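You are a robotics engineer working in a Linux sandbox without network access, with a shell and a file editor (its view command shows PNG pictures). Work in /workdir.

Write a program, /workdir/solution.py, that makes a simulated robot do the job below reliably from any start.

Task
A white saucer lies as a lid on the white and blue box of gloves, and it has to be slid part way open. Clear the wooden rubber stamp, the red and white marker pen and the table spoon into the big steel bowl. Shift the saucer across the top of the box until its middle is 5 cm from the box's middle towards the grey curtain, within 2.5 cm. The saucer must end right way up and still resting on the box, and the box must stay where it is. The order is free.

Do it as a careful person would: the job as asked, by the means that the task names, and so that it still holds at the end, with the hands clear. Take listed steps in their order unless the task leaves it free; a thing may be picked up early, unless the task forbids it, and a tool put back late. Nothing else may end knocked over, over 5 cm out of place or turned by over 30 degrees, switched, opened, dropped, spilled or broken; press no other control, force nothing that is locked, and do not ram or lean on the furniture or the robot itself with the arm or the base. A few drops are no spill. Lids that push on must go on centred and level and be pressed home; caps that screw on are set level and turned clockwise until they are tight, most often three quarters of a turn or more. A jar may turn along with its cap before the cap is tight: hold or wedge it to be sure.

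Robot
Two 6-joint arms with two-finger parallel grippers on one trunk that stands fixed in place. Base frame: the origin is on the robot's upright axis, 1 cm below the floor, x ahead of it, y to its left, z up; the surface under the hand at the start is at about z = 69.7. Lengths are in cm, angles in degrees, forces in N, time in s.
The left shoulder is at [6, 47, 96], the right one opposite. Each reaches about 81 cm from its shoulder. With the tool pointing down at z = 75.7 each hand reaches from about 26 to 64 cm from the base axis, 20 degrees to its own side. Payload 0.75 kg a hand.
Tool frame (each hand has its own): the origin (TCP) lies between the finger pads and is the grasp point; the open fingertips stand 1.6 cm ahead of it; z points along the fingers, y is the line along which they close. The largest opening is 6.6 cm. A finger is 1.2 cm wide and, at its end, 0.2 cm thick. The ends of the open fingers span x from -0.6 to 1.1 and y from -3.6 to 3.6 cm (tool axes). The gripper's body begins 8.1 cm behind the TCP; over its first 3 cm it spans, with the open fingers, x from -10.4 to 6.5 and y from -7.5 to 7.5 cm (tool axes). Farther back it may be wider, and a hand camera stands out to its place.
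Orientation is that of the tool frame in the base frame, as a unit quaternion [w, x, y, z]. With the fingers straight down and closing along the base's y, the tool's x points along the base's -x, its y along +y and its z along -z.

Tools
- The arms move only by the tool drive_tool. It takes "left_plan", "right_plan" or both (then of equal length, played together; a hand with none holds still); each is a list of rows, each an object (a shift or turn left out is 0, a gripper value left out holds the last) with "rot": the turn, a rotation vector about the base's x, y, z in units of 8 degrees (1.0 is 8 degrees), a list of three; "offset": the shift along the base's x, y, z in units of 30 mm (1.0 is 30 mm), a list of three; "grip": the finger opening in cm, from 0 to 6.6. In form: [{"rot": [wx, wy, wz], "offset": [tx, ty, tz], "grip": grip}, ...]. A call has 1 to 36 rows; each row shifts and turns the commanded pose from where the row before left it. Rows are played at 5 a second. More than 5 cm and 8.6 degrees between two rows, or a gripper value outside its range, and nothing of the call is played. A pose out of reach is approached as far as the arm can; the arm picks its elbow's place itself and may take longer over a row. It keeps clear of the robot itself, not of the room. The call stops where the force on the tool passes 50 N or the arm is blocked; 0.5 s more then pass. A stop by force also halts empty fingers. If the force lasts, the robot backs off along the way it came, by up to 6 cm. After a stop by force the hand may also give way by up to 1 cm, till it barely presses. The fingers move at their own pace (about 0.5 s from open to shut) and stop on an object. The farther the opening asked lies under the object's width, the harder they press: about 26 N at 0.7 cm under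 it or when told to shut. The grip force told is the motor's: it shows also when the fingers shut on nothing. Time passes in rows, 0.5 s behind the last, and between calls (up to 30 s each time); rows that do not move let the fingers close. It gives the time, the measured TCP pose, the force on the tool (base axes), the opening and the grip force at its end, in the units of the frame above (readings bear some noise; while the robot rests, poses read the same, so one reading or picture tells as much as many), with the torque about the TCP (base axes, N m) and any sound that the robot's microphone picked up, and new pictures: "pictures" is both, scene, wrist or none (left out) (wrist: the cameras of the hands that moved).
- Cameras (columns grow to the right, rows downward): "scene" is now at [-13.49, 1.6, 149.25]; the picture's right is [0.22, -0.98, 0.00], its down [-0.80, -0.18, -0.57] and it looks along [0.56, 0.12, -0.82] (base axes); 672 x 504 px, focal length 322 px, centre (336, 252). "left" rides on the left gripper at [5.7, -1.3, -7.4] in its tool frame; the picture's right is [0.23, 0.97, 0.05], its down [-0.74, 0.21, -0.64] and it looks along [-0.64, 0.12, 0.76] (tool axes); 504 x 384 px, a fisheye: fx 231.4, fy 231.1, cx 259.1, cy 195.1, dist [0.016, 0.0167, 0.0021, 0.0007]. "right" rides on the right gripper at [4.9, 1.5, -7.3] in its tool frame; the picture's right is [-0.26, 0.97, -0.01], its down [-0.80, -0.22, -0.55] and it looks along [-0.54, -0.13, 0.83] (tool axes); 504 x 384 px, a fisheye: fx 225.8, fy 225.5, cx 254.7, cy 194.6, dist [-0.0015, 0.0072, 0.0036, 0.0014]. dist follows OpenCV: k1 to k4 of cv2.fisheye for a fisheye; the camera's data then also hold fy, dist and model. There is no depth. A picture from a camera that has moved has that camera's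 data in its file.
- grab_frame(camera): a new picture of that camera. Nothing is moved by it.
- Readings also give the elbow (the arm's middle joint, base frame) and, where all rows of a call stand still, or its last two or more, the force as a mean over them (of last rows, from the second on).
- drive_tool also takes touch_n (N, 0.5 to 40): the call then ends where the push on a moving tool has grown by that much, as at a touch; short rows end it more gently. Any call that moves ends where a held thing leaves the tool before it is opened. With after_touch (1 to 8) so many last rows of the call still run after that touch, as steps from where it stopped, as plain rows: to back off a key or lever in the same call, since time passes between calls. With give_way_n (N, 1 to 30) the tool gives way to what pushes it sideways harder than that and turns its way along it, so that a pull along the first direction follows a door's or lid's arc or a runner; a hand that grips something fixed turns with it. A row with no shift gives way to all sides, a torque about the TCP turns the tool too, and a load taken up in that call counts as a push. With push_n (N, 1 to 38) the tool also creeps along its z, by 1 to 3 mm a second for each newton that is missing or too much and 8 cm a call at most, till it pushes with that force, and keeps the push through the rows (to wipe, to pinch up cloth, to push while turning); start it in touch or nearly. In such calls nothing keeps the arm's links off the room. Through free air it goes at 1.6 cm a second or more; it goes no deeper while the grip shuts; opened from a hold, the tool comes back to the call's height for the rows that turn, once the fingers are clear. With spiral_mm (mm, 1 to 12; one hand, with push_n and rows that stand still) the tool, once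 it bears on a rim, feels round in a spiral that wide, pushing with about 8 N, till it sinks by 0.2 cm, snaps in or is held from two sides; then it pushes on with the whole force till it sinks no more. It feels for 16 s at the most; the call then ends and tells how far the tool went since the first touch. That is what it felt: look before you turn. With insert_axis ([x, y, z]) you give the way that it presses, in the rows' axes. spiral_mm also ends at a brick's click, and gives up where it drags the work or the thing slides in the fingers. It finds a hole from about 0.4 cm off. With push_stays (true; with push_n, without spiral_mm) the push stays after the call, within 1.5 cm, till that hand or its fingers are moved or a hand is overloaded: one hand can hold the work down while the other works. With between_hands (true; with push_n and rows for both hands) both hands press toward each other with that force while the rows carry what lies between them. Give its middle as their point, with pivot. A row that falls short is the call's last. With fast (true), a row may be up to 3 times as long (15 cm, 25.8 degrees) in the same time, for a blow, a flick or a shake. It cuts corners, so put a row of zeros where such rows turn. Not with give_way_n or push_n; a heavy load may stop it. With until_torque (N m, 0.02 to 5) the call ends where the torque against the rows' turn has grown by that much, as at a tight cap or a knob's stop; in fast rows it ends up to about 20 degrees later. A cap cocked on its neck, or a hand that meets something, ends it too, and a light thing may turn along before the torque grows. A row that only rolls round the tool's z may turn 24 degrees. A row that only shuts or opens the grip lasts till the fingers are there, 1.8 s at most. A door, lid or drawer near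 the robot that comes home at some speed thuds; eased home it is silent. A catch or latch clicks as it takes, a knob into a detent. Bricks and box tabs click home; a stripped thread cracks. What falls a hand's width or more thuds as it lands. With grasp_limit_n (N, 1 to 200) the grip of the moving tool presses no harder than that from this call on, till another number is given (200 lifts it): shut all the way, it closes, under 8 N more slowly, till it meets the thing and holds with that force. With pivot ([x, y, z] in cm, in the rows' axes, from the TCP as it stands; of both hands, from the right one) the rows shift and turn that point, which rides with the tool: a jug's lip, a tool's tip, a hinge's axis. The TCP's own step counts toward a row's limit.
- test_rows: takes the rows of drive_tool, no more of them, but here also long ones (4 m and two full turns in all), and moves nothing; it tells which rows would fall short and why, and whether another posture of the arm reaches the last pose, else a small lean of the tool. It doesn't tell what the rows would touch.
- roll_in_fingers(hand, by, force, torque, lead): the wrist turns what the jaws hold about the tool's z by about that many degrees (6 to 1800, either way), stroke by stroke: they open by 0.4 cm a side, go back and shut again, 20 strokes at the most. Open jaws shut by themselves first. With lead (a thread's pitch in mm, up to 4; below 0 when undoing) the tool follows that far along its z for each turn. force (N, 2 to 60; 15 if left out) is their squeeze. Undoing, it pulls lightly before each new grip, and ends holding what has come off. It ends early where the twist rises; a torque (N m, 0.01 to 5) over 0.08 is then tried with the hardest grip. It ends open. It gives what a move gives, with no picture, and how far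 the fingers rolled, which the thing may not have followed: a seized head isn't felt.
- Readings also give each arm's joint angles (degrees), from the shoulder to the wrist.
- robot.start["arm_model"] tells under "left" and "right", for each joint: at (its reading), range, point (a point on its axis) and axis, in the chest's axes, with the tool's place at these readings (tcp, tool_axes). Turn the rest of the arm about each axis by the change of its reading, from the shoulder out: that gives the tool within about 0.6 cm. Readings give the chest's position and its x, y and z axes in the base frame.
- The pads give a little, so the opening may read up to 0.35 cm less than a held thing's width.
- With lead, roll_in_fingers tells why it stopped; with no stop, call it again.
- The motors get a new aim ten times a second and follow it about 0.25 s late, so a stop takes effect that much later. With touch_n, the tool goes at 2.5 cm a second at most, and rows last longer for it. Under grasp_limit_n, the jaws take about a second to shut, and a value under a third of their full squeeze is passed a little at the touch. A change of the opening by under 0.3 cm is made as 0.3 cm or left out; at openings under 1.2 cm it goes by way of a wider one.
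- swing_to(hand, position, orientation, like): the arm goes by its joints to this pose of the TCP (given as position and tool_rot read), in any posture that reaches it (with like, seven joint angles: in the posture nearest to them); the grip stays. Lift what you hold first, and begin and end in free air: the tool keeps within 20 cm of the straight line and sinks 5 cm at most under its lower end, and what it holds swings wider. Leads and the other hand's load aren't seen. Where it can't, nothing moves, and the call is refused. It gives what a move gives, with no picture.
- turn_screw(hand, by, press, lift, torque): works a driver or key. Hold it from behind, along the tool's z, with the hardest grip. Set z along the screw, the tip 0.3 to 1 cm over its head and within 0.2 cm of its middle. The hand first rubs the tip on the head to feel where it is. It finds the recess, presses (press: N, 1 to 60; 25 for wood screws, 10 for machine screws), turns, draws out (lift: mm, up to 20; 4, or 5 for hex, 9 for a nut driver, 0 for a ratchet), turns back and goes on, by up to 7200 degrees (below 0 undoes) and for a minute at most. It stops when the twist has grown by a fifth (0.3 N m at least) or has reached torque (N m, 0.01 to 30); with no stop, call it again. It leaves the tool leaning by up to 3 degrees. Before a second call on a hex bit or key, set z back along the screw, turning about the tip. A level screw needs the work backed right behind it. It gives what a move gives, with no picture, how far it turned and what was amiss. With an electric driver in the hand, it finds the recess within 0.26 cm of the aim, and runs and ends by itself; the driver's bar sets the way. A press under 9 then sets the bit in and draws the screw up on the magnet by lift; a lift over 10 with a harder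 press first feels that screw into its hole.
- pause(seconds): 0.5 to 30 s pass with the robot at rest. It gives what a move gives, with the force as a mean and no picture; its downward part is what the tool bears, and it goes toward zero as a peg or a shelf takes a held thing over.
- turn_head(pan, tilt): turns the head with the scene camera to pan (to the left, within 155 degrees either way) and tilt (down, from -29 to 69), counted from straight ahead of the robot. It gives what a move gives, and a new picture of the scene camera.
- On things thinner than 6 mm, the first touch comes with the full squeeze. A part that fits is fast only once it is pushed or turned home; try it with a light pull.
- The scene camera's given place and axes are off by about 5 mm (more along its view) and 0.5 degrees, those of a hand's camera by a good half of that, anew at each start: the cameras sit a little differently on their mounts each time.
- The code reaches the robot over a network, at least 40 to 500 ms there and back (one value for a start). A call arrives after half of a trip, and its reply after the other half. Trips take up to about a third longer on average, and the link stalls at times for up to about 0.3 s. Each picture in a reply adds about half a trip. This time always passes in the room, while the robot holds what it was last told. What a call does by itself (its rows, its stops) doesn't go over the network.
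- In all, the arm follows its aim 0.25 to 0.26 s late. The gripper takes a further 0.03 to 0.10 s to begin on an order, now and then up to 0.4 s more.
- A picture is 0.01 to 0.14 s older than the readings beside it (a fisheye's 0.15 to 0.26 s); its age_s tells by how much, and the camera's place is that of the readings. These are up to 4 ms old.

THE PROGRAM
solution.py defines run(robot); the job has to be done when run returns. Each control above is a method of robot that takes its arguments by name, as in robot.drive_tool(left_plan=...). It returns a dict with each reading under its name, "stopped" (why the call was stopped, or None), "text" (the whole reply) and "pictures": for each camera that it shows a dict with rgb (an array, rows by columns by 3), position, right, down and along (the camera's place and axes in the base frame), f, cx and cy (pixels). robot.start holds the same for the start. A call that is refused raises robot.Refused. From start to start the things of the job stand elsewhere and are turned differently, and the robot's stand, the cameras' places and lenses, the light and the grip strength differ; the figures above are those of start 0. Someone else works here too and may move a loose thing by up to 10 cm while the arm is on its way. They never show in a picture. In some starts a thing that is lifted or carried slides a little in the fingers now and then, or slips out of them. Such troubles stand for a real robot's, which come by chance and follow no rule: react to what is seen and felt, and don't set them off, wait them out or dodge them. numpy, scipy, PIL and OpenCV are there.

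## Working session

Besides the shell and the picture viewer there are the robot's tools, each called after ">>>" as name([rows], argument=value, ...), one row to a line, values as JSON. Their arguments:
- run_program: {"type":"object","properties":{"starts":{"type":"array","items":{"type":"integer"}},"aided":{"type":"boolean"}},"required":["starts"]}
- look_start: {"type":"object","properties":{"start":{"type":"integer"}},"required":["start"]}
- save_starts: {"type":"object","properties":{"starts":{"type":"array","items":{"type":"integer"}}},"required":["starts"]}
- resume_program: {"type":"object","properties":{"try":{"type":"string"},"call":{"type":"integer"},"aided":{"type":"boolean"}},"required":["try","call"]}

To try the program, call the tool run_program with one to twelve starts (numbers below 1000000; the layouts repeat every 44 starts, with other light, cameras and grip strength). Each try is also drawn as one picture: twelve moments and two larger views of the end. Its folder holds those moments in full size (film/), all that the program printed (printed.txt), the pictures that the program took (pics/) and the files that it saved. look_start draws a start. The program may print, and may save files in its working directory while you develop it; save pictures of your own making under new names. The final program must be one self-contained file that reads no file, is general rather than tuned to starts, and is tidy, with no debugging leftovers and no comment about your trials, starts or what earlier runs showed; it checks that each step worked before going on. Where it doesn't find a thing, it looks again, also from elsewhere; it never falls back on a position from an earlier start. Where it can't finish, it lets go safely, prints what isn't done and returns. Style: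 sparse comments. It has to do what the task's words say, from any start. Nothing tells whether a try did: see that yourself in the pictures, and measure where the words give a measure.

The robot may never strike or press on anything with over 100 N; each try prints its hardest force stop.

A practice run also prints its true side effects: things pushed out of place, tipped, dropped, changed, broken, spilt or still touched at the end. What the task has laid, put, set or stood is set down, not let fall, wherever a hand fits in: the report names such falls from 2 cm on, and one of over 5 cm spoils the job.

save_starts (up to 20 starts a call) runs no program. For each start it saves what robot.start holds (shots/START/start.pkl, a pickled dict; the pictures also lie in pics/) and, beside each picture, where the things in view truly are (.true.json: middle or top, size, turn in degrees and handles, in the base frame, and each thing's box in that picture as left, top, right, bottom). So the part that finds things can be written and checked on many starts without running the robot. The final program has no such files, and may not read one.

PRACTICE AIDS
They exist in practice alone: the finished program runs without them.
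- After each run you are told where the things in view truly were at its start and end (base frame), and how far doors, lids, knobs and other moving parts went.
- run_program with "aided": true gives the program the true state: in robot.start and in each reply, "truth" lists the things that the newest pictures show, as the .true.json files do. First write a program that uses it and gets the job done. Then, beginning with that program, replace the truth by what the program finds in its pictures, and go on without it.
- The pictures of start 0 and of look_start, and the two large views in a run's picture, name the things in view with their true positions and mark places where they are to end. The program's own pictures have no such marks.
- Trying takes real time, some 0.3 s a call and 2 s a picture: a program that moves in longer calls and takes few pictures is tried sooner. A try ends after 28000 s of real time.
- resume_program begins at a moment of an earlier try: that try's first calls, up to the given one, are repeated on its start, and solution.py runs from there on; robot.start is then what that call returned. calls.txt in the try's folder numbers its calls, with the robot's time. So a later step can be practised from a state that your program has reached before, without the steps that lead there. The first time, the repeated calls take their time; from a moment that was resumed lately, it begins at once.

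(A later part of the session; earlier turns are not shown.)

```bash
cd /workdir/dev; python3 ev.py '010_start1*'; wc -l p*.py
```

```text
== 010_start1 TRUE 1.10 75.1 | 3 survey 1.11 75.87 | 9 table right [35.17 -13.42 10.98] 1.73 -0.75 | 11 survey 1.11 75.12 | 13 shift <saucer 40.7,2.9 z82.1 y0 s0.91 m0.93> [-0.66 0.33] | 15 plan stamp l [0. 77.2 0.4 0.1] 0.00 | 27 grip 2.84  | 45 plan marker l [3.2 22.8 6.1 0.8] 1.06 | 59 down 0.06 | 60 grip 1.85  | 71 *marker [0.0,-0.4,-1.0] t71 | 78 plan spoon l [-3.6 -64.9 2.3 -0.6] 0.15 | 87 down 0.04 | 88 grip 0.92  | 99 *spoon [0.3,-0.2,-0.6] t30 | 105 way [5.09 0.09] | 125 way [-2.58 0.19] | 142 way [3.02 0.28] | 162 way [-2.65 0.28] | 174 *saucer [-1.7,0.2,0.1] t2 | 175 *saucer [1.7,-0.3,0.5] t13 | 180 way [-3.52 0.12] | 199 PRINT not cleared: [] saucer False
  275 p1_vision.py
  206 p2_hand.py
  610 p3_job.py
   31 probe_id.py
 1122 total
```

```bash
cd /workdir/dev; cat p3_job.py
```

```text
# ---------------------------------------------------------------- the job

@dataclass
class Handling:
    width: float  # where it is held
    opening: float  # added to the width on the way in
    along: tuple  # least, best and greatest place for the fingers along its axis
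    height: float  # of the fingertips over the surface that it rests on
    balls: np.ndarray  # its body as rows of (x, y, z, radius)


def balls(xs, z, radius, y=0.0):
    return np.stack(np.broadcast_arrays(np.asarray(xs, float), y, z, radius), -1)


HANDLING = {
    'marker': Handling(1.7, 1.2, (-4.5, 0, 4.5), 0, balls(np.linspace(-5.8, 5.8, 9), 0.85, 0.85)),
    'spoon': Handling(0.7, 1.5, (-5, -2.5, -1), 0,
                      np.r_[balls([-8.7, -6, -3, 0, 3, 8.6], [0.3, 0.4, 0.8, 1.2, 1.4, 0.9], 0.3),
                            balls([6], 0.9, 0.9), balls([6, 6], 1.0, 0.3, [-1.5, 1.5])]),
    'stamp': Handling(2.9, 3.0, (0, 0, 0), KNOB_H - 1.7,
                      np.r_[balls([0, 0], [KNOB_H, 3.4], [KNOB_R, 0.9]),
                            balls([-2.1, 0, 2.1], 0.9, 0.9, 0.6), balls([-2.1, 0, 2.1], 0.9, 0.9, -0.6)]),
    'fallen stamp': Handling(1.6, 3.2, (0, 0, 0), 0,
                             np.r_[balls([2.25, -0.3], 1.45, [KNOB_R, 0.9]), balls([-2.5] * 3, 1.4, 1.4, [-1.6, 0, 1.6])]),
}
FORMS = {'stamp': ('stamp', 'fallen stamp'), 'marker': ('marker',), 'spoon': ('spoon',)}

# The gripper behind its fingers: rail, hand camera, bracket and wrist.
BODY = np.array([(x, y, z) for x in (-2.2, 2.2) for y in (-7.5, -4, 4, 7.5) for z in (-8.5, -11)]
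                + [(6.5, y, z) for y in (-2, 2) for z in (-6.6, -9)]
                + [(x, y, z) for x in (-7, -11) for y in (-2.5, 2.5) for z in (-9.5, -14)]
                + [(x, y, z) for x, y in oval(3.2, 6) for z in (-14, -18, -22)])
TRUNK_FRONT, TRUNK_TOP = 18.5, 82.5
PARK = {'left': np.array([27, 42, 108, 0, 0, 0.0]), 'right': np.array([27, -42, 108, 0, 0, 0.0])}
WORK_CENTRE, WORK_REACH = np.array([45.0, 0.0]), (26, 36)
SLIDE = 5.0
SURE = 0.55


def optimum(cost, low, high):
    """Minimise a cost that takes many candidates at once, by ever narrower sampling."""
    random = np.random.default_rng(0)
    low, high = np.array(low, float), np.array(high, float)
    trials = random.uniform(low, high, (2500, len(low)))
    for spread in (0.1, 0.06, 0.04, 0.02, 0.01):
        kept = trials[np.argsort(cost(trials))[:40]]
        moved = np.repeat(kept, 15, 0) + spread * (high - low) * random.normal(size=(600, len(low)))
        trials = np.r_[kept, np.clip(moved, low, high)]
    costs = cost(trials)
    return trials[costs.argmin()], costs.min()


def lack(value, wanted):
    return np.maximum(wanted - value, 0) ** 2


def corner_distance(*outside):
    outside = np.stack(np.broadcast_arrays(*outside), -1)
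    return norm(outside.clip(0)) + outside.max(-1).clip(None, 0)


def posed(xy, z, yaw, lean_along, lean_across):
    """Poses whose lean is given along and across their own heading."""
    along, across = heading(yaw), heading(yaw + 90)
    return np.stack(np.broadcast_arrays(*xy.T, z, yaw, *(lean_along * along + lean_across * across)), -1)


class Job:
    def __init__(self, robot):
        self.robot, self.reply = robot, robot.start
        self.left, self.right = Hand(self, 'left'), Hand(self, 'right')
        self.table, self.scale = None, 1.0
        self.scene_shift = np.zeros(3)
        self.seen = {}
        self.cleared = set()
        self.handed = None

    # ------------------------------------------------------------ where things are

    @property
    def box_top(self):
        return self.table + BOX[2] * self.scale

    def scene(self):
        return View(self.robot.grab_frame(camera='scene')['pictures']['scene'], self.scene_shift)

    def on_box(self, xy, margin=0.0):
        box = self.seen['box']
        return (np.abs(turned(xy - box.xy, -box.yaw)) < BOX[:2] * self.scale / 2 + margin).all(-1)

    def near(self, name, xy, radius):
        return norm(xy - self.seen[name].xy) < radius * self.scale

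    def in_bowl(self, thing):
        return self.near('bowl', thing.xy, 7.5) and thing.z > self.table

    def update(self, view, name, reach, turn=0):
        found = view.find(self.seen[name], self.scale, reach, turn)
        if found.match >= SURE:
            self.seen[name] = found
        note('update', found)
        return found.match >= SURE

    def find_fixtures(self, view):
        box = view.find(Sighting('box', WORK_CENTRE, self.table), self.scale, WORK_REACH, 30)
        self.seen = {'box': box, 'saucer': view.find(Sighting('saucer', box.xy, self.box_top), self.scale, 8),
                     'bowl': view.find(Sighting('bowl', WORK_CENTRE, self.table), self.scale, WORK_REACH),
                     'tub': view.find(Sighting('tub', box.xy + [8, -24], self.table), self.scale, (20, 12))}
        note('survey', self.scale, self.table, *self.seen.values())
        return min(box.match + 0.1, self.seen['saucer'].match, self.seen['bowl'].match) >= SURE

    def first_look(self):
        """The bowl's apparent size gives the workplace's scale, and with it a first guess of the table's height."""
        for pan, tilt in ((0, 55), (-12, 48), (12, 60)):
            self.reply = self.robot.turn_head(pan=pan, tilt=tilt)
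            view = View(self.reply['pictures']['scene'])
            self.scale, centre = 1.02, WORK_CENTRE
            for reach, step, spread in ((WORK_REACH, 0.4, span(0.17, 0.012)), (3, 0.1, span(0.04, 0.002))):
                scales = self.scale + spread
                bowls = view.scan('bowl', centre, reach, step, [(FLOOR + TABLE_H * s, s, 0) for s in scales])
                centre = best_of(bowls).xy
                self.scale = np.average(scales, weights=[lack(best_of(bowls).score - b.score, 0.06) for b in bowls])
            self.table = FLOOR + TABLE_H * self.scale
            if self.find_fixtures(view):
                return view
        raise Trouble('the bowl, the box and the saucer are not all in view')

    def feel_table(self):
        def pose(c):
            return posed(c[..., :2], self.table, c[..., 2], 0, 0)

        def cost(hand, c):
            return (self.awkwardness(hand, pose(c)) + 0.2 * lack(self.finger_room(pose(c), 0), 7)
                    + 0.1 * norm(c[:, :2] - self.seen['box'].xy))

        plans = [(hand, *optimum(lambda c: cost(hand, c), (24, -26, -60), (44, 20, 60))) for hand in (self.right, self.left)]
        hand, spot, total = min(plans, key=lambda plan: plan[2])
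        goal = pose(spot)
        hand.grip(1.3)
        self.travel(hand, goal + 4 * UP)
        above = self.lower(hand, goal, goal - 3 * UP, known=False)
        note('table', hand.side, spot, total, above)
        hand.nudge(5 * UP[:3])
        hand.grip(OPEN)
        if abs(above) > 2.5:
            raise Trouble('the table was not felt where it should be')
        return self.table + above

    def survey(self):
        """Measure the workplace, and line the head camera up with a hand's."""
        for hand in (self.left, self.right):
            hand.follow(hand.pose + UP * max(0, PARK[hand.side][2] - hand.pose[2]), PARK[hand.side])
        view = self.first_look()
        felt = self.feel_table()
        self.scale *= np.sqrt((view.position[2] - felt) / (view.position[2] - self.table))
        self.table = felt
        self.find_fixtures(view)
        saucer = self.seen['saucer']
        lean = self.right.within_reach(posed(saucer.xy, saucer.z + 10, 0, 0, 0))[4:]
        self.travel(self.right, backed(np.r_[saucer.xy, saucer.z, 20, lean], 14))
        close = self.right.view().find(saucer, self.scale, 4)
        note('shift', close, close.xy - saucer.xy)
        if close.match >= SURE:
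            self.scene_shift[:2] = 0.6 * (close.xy - saucer.xy)

    def search(self, view, name, centre, reach):
        """The best sighting of a loose thing on any surface that could bear it and that the camera can see."""
        def sight_line(xy, height):
            return xy + (view.position[:2] - xy) * height * self.scale / (view.position[2] - self.table)

        def on_saucer(xy):
            return self.near('saucer', xy, 4)

        def on_table(xy):
            hidden = [self.near('bowl', sight_line(xy, h), r) for r, h in zip(BOWL_R, BOWL_H)]
            hidden += [self.on_box(xy), self.on_box(sight_line(xy, BOX[2] - 1)), self.near('tub', xy, TUB_FOOT_R)]
            return ~np.any(hidden, 0)

        surfaces = [(self.table, on_table), (self.box_top, lambda xy: self.on_box(xy, 1) & ~on_saucer(xy)),
                    (self.box_top + (0.6 if name == 'stamp' else 1.3) * self.scale, on_saucer)]
        if name != 'spoon':
            surfaces.append((self.table + (0.4 if name == 'stamp' else 2.4), lambda xy: self.near('bowl', xy, 6)))
        grid = centre + np.stack(np.meshgrid(*(span(r, 0.5) for r in np.broadcast_to(reach, 2))), -1)
        found = []
        for z, allowed in surfaces:
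            area = grid[allowed(grid)]
            for form in FORMS[name] if len(area) else ():
                guess = Sighting(form, (area.min(0) + area.max(0)) / 2, z)
                found.append(view.find(guess, self.scale, np.ptp(area, axis=0) / 2, 90 if form == 'stamp' else 180, allowed))
        note('search', *found)
        found = [f for f in found if f.match >= SURE]
        return best_of(found) if found else None

    def look_around(self):
        self.park()
        view = self.scene()
        self.update(view, 'bowl', 14)
        self.update(view, 'box', 12, 20)
        self.update(view, 'saucer', 12)
        for name in FORMS:
            found = self.search(view, name, WORK_CENTRE, WORK_REACH)
            if found:
                self.seen[name] = found
            else:
                self.seen.pop(name, None)

    def locate(self, name):
        """Look for a thing with the head camera, then with the hands' cameras all over the table."""
        self.look_around()
        found = self.seen.get(name)
        spots = [(self.right, (x, y)) for x, y in ((28, -22), (28, -4), (45, -6), (60, -8))]
        spots += [(self.left, (x, y)) for x, y in ((28, 14), (58, 12))]
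        for hand, spot in spots:
            if found:
                break
            self.travel(hand, posed(np.add(spot, (8, 0)), self.table + 24, 0, 0, 0))
            found = self.search(hand.view(), name, np.array(spot), 16)
        if not found:
            raise Trouble('it is nowhere to be seen')
        self.seen[name] = found
        return found

    # ------------------------------------------------------------ keeping clear

    def distance(self, points, skip=()):
        """From points to the nearest obstacle other than the table."""
        xy, s = points[..., :2], self.scale
        z = points[..., 2] - self.table
        far = [corner_distance(points[..., 0] - TRUNK_FRONT, points[..., 2] - TRUNK_TOP)]
        for name, thing in self.seen.items():
            if name in skip:
                continue
            r = norm(xy - thing.xy)
            if name == 'box':
                side = np.abs(turned(xy - thing.xy, -thing.yaw)) - BOX[:2] * s / 2
                far.append(corner_distance(side[..., 0], side[..., 1], z - BOX[2] * s))
            elif name == 'saucer':
                far.append(corner_distance(r - SAUCER_R * s, np.abs(z - (BOX[2] + SAUCER_H - 0.5) * s) - 0.5))
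            elif name == 'tub':
                far.append(corner_distance(r - np.interp(z / s, [0, TUB_H], [TUB_FOOT_R, TUB_R]) * s, z - (TUB_H + 1) * s))
            elif name == 'bowl':
                wall = 0.8 * (r - np.interp(z / s, BOWL_H, BOWL_R) * s)
                far.append(corner_distance(-wall if 'inside' in skip else wall, z - BOWL_H[-1] * s))
            else:
                body = HANDLING[thing.model].balls * s
                far += [norm(points - centre) - radius for centre, radius in zip(thing.points(body), body[:, 3])]
        return np.min(far, 0)

    def crowding(self, hand, poses):
        """A cost for how near the gripper's body and the forearm come to anything, and the wrist to its limits."""
        body = placed(poses, BODY)
        far = np.minimum(self.distance(body, ('bowl',)), body[..., 2] - self.table)
        outside = self.distance(body, self.seen.keys() - {'bowl'})
        inside = self.distance(body, self.seen.keys() - {'bowl'} | {'inside'})
        far = np.minimum(far, np.where(self.near('bowl', poses[..., None, :2], 9), np.maximum(inside, outside), outside))
        joints = hand.joints(poses)
        elbow, wrist, _ = hand.links(joints)
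        far = np.minimum(far.min(-1), self.distance(np.linspace(wrist, elbow, 9)).min(0) - 3)
        limits = lack(joints[:, 4], 20) + lack(-joints[:, 4], -115) + 0.3 * lack(-np.abs(joints[:, 5]), -145)
        return lack(far, 2.5) + 4 * lack(far, 1.0) + 0.1 * limits

    def awkwardness(self, hand, poses):
        return self.crowding(hand, poses) + 3 * lack(REACH - hand.stretch(poses), 1.3)

    def finger_room(self, poses, opening, skip=()):
        return self.distance(placed(poses, np.r_[finger(opening, 1), finger(opening, -1)]), skip).min(-1)

    def load_room(self, hand, poses, skip=()):
        return (self.distance(placed(poses, hand.load[:, :3]), skip) - hand.load[:, 3]).min(-1)

    def travel(self, hand, goal):
        """Go up, across and down to a pose, no higher than the obstacles demand."""
        if goal is not PARK[hand.side]:
            self.park(self.left if hand is self.right else self.right)
        here, goal = hand.pose, hand.unwound(goal)
        routes = []
        for z in min(here[2], goal[2]) + np.arange(0, 36, 2.5):
            start, end = (pose + UP * max(z - pose[2], 0) for pose in (here, goal))
            for via in (None, (30, -10), (30, 5), (40, -3)):
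                middle = [] if via is None else [np.r_[via, (start[2:] + end[2:]) / 2]]
                routes.append([start, *middle, end, goal])

        def cost(route):
            poses = hand.path(route, 2.0)
            room = self.finger_room(poses, hand.opening)
            if hand.held_width:
                room = np.minimum(room, self.load_room(hand, poses))
            low = lack(poses[:, 2] - self.table, 22 * ramp(np.abs(poses[:, 1]), 15, 30))
            return (self.crowding(hand, poses) + lack(room, 3.5) + 0.02 * low + 0.15).sum()

        hand.follow(*min(routes, key=cost))

    def park(self, *hands):
        for hand in hands or (self.left, self.right):
            if norm(hand.pose - PARK[hand.side]) > 8:
                self.travel(hand, PARK[hand.side])

    def lower(self, hand, goal, end, known=True):
        """Move towards the end until something is felt; give how far above the goal that was."""
        last = np.inf
        while hand.follow(end, pace=0.25, touch=7):
            above = hand.tip[2] - goal[2]
            note('lower', above, hand.reading('contact_force'))
            if last - above < 0.15 or (known and above < 0.25):
                break
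            last = above
        return hand.tip[2] - goal[2]

    # ------------------------------------------------------------ picking up

    def grasp_pose(self, thing, choice):
        along, turn, lean_along, lean_across = np.moveaxis(choice, -1, 0)
        how = HANDLING[thing.model]
        turn = turn if thing.model == 'stamp' else 180 * np.round(turn / 180)
        xy = thing.xy + np.multiply.outer(along * self.scale, heading(thing.yaw))
        lower_corner = ((how.width * self.scale + how.opening) / 2 * np.abs(heading(lean_across)[1])
                        + 0.6 * np.abs(heading(lean_along)[1]))
        z = thing.z + (how.height * self.scale or lower_corner)
        if thing.model == 'stamp':
            return backed(posed(xy, thing.z + KNOB_H * self.scale, thing.yaw + turn, lean_along, lean_across), -1.7)
        return posed(xy, z, thing.yaw + turn, lean_along, lean_across)

    def grasp_cost(self, hand, name, thing, choices):
        how = HANDLING[thing.model]
        poses = self.grasp_pose(thing, choices)
        below = [n for n, top in (('box', self.table + 3), ('saucer', self.box_top + 0.2)) if thing.z > top]
        room = self.finger_room(poses, how.width * self.scale + how.opening, (name, *below))
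        across = 12 if thing.model == 'stamp' else 7
        return (self.awkwardness(hand, poses) + 0.5 * self.crowding(hand, hand.within_reach(backed(poses, 5)))
                + 6 * lack(room, 0.6) + 0.08 * (choices[:, 0] - how.along[1]) ** 2
                + (choices[:, 2] / 14) ** 2 + (choices[:, 3] / across) ** 2
                + 0.5 * (thing.model == 'spoon') * (np.abs(choices[:, 1]) > 90))

    def plan_grasp(self, name):
        """Choose a hand and a grasp; the left hand is preferred, as it reaches into the bowl."""
        thing = self.seen[name]
        least, _, greatest = HANDLING[thing.model].along
        plans = []
        for hand, detour in ((self.left, 0), (self.right, 2.5)):
            choice, cost = optimum(lambda c: self.grasp_cost(hand, name, thing, c), (least, -180, -35, -30), (greatest, 180, 35, 30))
            plans.append((cost + detour + 5 * (hand is self.right and name == self.handed), hand, choice))
        cost, hand, choice = min(plans, key=lambda plan: plan[0])
        note('plan', name, hand.side[0], choice.round(1), cost)
        if cost > 25:
            raise Trouble('no hand has room to take it')
        return hand, choice

    def aim(self, hand, name, choice):
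        """Bring the open fingers over a thing by the hand's camera; tell whether it still lay as planned."""
        thing = self.seen[name]
        self.travel(hand, backed(self.grasp_pose(thing, choice), 13))
        view = hand.view()
        found = view.find(thing, self.scale, 3.5, 20)
        note('far', found)
        if found.match < SURE + 0.1:
            found = self.search(view, name, thing.xy, 13)
            if not found:
                raise Trouble('it is no longer there')
            if found.model != thing.model or norm(found.xy - thing.xy) > 3.5 or abs(wrap(found.yaw - thing.yaw)) > 20:
                self.seen[name] = found
                return None
            found.yaw = thing.yaw + wrap(found.yaw - thing.yaw)
        hover = 4.8 if thing.model == 'stamp' else 3.6 + 3.3 * abs(heading(choice[3])[1]) + (thing.model == 'fallen stamp')
        for _ in range(4):
            grasp = self.grasp_pose(found, choice)
            hand.settle(backed(grasp, hover), 0.5)
            last, found = found, hand.view().find(found, self.scale, 2.4, 10)
            note('near', found, hand.tip)
            if found.match < SURE:
                raise Trouble('it is no longer there')
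            off = np.abs(turned(found.xy - last.xy, -grasp[3]))
            if off[0] < 1.5 and off[1] < 0.8 and abs(found.yaw - last.yaw) < 6:
                break
        return found, hover

    def pick(self, name):
        for _ in range(3):
            hand, choice = self.plan_grasp(name)
            aimed = self.aim(hand, name, choice)
            if aimed:
                break
        else:
            raise Trouble('it does not stay in one place')
        thing, hover = aimed
        self.seen[name] = thing
        how = HANDLING[thing.model]
        width = how.width * self.scale
        grasp = self.grasp_pose(thing, choice)
        hand.grip(width + how.opening)
        hand.settle(backed(grasp, hover - 0.7), 0.25)
        hand.settle(backed(grasp, 1.9))
        if how.height:
            hand.settle(grasp, 0.25)
        else:
            above = self.lower(hand, grasp, backed(grasp, -1.3))
            note('down', above, hand.tip - grasp[:3], grasp)
            if above > 1.0:
                raise Trouble('the fingers met something on the way down')
            thing = replace(thing, z=thing.z + above)
        hand.grip(0)
        note('grip', hand.opening, hand.reading('finger_force'), hand.tip - grasp[:3])
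        if hand.opening < 0.2 * width:
            raise Trouble('the fingers closed on nothing')
        hand.held_width = hand.opening
        body = how.balls * self.scale
        hand.load = np.c_[(thing.points(body) - hand.tip) @ hand.axes + TIP, body[:, 3]]
        del self.seen[name]
        hand.nudge(5 * UP[:3], pace=1.0)
        note('lifted', hand.opening)
        hand.view()
        return hand, choice[2:]

    # ------------------------------------------------------------ putting down

    def resting(self, hand, poses, floor):
        """The poses at the height at which the load meets a floor, given as a function of xy."""
        points = placed(poses, hand.load[:, :3])
        rise = floor(points[..., :2]) + hand.load[:, 3] - points[..., 2]
        return poses + UP * rise.max(-1)[..., None]

    def let_go(self, hand):
        hand.held_width = None
        hand.drive([{'grip': float(min(OPEN, hand.opening + gap))} for gap in (0.4, 0.8, 1.2, 1.6, 1.6)])
        hand.follow(backed(hand.pose, 6), pace=1.0)

    def put_on_table(self, hand, lean):
        """Set the load down on free table where both hands reach."""
        def pose(c):
            return self.resting(hand, posed(c[..., :2], 0, c[..., 2], *lean), lambda xy: self.table)

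        def cost(c):
            poses = pose(c)
            retakes = []
            for turn in (0, 180):
                retake = self.left.within_reach(poses * [1, 1, 1, 1, 0, 0] + [0, 0, 0, turn, 0, 0], REACH - 2)
                retakes.append(self.crowding(self.left, retake) + (norm(retake[:, 4:]) / 8) ** 2)
            edge = placed(poses, hand.load[:, :3])[..., 0].min(-1) - TRUNK_FRONT
            room = np.minimum(self.load_room(hand, poses), self.finger_room(poses, OPEN))
            return (self.awkwardness(hand, poses) + np.min(retakes, 0) + lack(room, 2.5) + 0.03 * lack(room, 7)
                    + lack(edge, 3.5) + 0.03 * lack(edge, 10) + 1e-5 * (hand.roll(poses) - hand.roll(hand.pose)) ** 2)

        spot, total = optimum(cost, (22, -18, -180), (46, 16, 180))
        goal = pose(spot)
        note('relay', goal, total)
        self.travel(hand, goal + 5 * UP)
        hand.settle(goal + 2 * UP, 0.5)
        self.lower(hand, goal, goal - UP)
        self.let_go(hand)
        hand.grip(OPEN)

    def put_in_bowl(self, hand, name, lean):
        def pose(c):
            bowl = self.seen['bowl']
            poses = posed(bowl.xy + c[..., :2], 0, *np.moveaxis(c[..., 2:], -1, 0))
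            return self.resting(hand, poses, lambda xy: self.table + self.scale * np.interp(
                (norm(xy - bowl.xy) + 0.3) / self.scale, BOWL_R, BOWL_H))

        def cost(c):
            poses = pose(c)
            points = placed(poses, hand.load[:, :3])
            tilt = norm(c[:, 3:] - lean) / (3 if name == 'stamp' else 15)
            room = np.min([np.minimum(self.load_room(hand, poses + h * UP, ('bowl',)),
                                      self.finger_room(poses + h * UP, hand.opening + 1.6, ('bowl',))) for h in (0, 3)], 0)
            return (self.awkwardness(hand, poses) + 1.5 * (points[..., 2].mean(-1) - self.table) + tilt ** 2
                    + 3 * lack(room, 1.0) + 0.3 * (name == 'stamp') * norm(points[..., :2].mean(1) - self.seen['bowl'].xy) ** 2
                    + 1e-5 * (hand.roll(poses) - hand.roll(hand.pose)) ** 2)

        rim = self.table + BOWL_H[-1] * self.scale
        for _ in range(3):
            choice, total = optimum(cost, (-8, -8, -180, -30, -30), (8, 8, 180, 30, 30))
            goal = pose(choice)
            note('bowl plan', choice, total, goal)
            self.travel(hand, backed(np.r_[self.seen['bowl'].xy - 3 * heading(goal[3]), rim, goal[3:]], 11))
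            bowl = hand.view().find(self.seen['bowl'], self.scale, 14)
            note('bowl far', bowl)
            if bowl.match < SURE - 0.1:
                bowl = self.scene().find(self.seen['bowl'], self.scale, 14)
                if bowl.match < SURE - 0.1:
                    raise Trouble('the bowl is not in view')
            if norm(bowl.xy - self.seen['bowl'].xy) < 4:
                break
            self.move_bowl(bowl)
        shift = (bowl.xy - self.seen['bowl'].xy) / 2
        hand.settle(np.r_[goal[:2] + shift, goal[2] + 5, goal[3:]], 0.7)
        floor = hand.view().find(Sighting('bowl floor', self.seen['bowl'].xy + shift, self.table), self.scale, 1.6)
        note('bowl near', floor)
        if floor.match >= SURE - 0.1:
            shift = floor.xy - self.seen['bowl'].xy
        goal[:2] += shift
        hand.settle(goal + 2.5 * UP, 0.3)
        self.lower(hand, goal, goal + UP * (-0.5 if name == 'stamp' else 0.5))
        hand.view()
        self.let_go(hand)
        hand.nudge(UP[:3] * max(0, rim + 4 - hand.tip[2]))
        hand.grip(OPEN)
        hand.view()

    def move_bowl(self, bowl):
        for name in FORMS:
            if name in self.seen and self.in_bowl(self.seen[name]):
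                self.seen[name] = replace(self.seen[name], xy=self.seen[name].xy + bowl.xy - self.seen['bowl'].xy)
        self.seen['bowl'] = bowl

    def recover(self):
        """After a mishap: set down what is held, and get the hands up and open."""
        for hand in (self.left, self.right):
            try:
                if norm(hand.pose - PARK[hand.side]) > 8:
                    hand.follow(hand.pose + UP * max(2, self.table + 18 * self.scale - hand.pose[2]), pace=1.5)
                if hand.held_width:
                    self.put_on_table(hand, (0, 0))
                elif hand.opening < OPEN - 0.2:
                    hand.grip(OPEN)
            except (Trouble, self.robot.Refused) as trouble:
                print(f'{hand.side} hand, while backing off: {trouble}')

    def clear(self, name):
        self.handed = None
        for _ in range(5):
            try:
                if self.in_bowl(self.locate(name)):
                    return True
                hand, lean = self.pick(name)
                self.handed = name if hand is self.right else None
                if hand is self.right:
                    self.put_on_table(hand, lean)
                else:
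                    self.put_in_bowl(hand, name, lean)
                    if name == 'spoon':
                        return True
            except (Trouble, self.robot.Refused) as trouble:
                print(f'{name}: {trouble}')
                self.handed = None
                self.recover()
        return False

    # ------------------------------------------------------------ the saucer

    def saucer_way(self):
        """From the saucer to its place: along the box, away from the robot, towards the curtain."""
        self.look_around()
        box = self.seen['box']
        return box.xy + SLIDE * heading(wrap(box.yaw, 180)) - self.seen['saucer'].xy

    def push_saucer(self, way):
        """Push the rim with both open fingers, which keeps the saucer on its line."""
        saucer, opening, height = self.seen['saucer'], 5.0, 0.7
        ahead = way / norm(way)
        contact = np.sqrt((SAUCER_R * self.scale) ** 2 - (opening / 2 + 0.1) ** 2) + 0.85

        def pose(c, centre, gone):
            turn, lean_along, lean_across = np.moveaxis(c, -1, 0)
            poses = posed(centre + ahead * (gone - contact), self.box_top + SAUCER_H * self.scale,
                          bearing(ahead) + 180 * np.round(turn / 180), lean_along, lean_across)
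            return backed(poses, height - SAUCER_H * self.scale)

        def cost(hand, c):
            start, end = pose(c, saucer.xy, -1.2), pose(c, saucer.xy, norm(way))
            back = -start[:, 4:] @ ahead
            return self.awkwardness(hand, start) + self.awkwardness(hand, end) + ((back - 8) / 12) ** 2 + (c[:, 2] / 4) ** 2

        plans = [(hand, *optimum(lambda c: cost(hand, c), (-180, -35, -15), (180, 35, 15))) for hand in (self.right, self.left)]
        hand, choice, total = min(plans, key=lambda plan: plan[2])
        note('push plan', hand.side, choice, total, way)
        self.travel(hand, pose(choice, saucer.xy, -1.2) + 9 * UP)
        hand.settle(pose(choice, saucer.xy, -1.2) + 4 * UP, 0.5)
        close = hand.view().find(saucer, self.scale, 3)
        note('saucer near', close)
        if close.match < SURE - 0.1:
            raise Trouble('the saucer is no longer there')
        hand.grip(opening)
        start = pose(choice, close.xy, -1.2)
        hand.settle(start + 1.5 * UP, 0.3)
        above = 0
        if self.on_box(pose(choice, saucer.xy, -1.2)[:2], -1.0):
            start[2] = self.box_top
            above = self.lower(hand, start, start - 1.5 * UP)
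            if abs(above) > 1.2:
                raise Trouble("the box's top was not felt where it should be")
        hand.settle(pose(choice, close.xy, -1.2) + above * UP, 0.2)
        for gone in np.linspace(-1.2, norm(way), int(norm(way) + 1.2) + 2)[1:]:
            hand.follow(pose(choice, close.xy, gone) + above * UP, pace=0.5)
        hand.nudge(np.r_[-1.5 * ahead, 1.5], pace=0.7)
        hand.nudge(7 * UP[:3])
        hand.grip(OPEN)

    def slide_saucer(self):
        for attempt in range(5):
            try:
                way = self.saucer_way()
                note('way', way)
                if norm(way) < 1.0 + 0.25 * attempt:
                    return True
                self.push_saucer(way)
            except (Trouble, self.robot.Refused) as trouble:
                print(f'saucer: {trouble}')
                self.recover()
        return False


def run(robot):
    job = Job(robot)
    job.survey()
    left = [name for name in FORMS if not job.clear(name)]
    done = job.slide_saucer()
    job.park()
    print('not cleared:', left, 'saucer', done)
```

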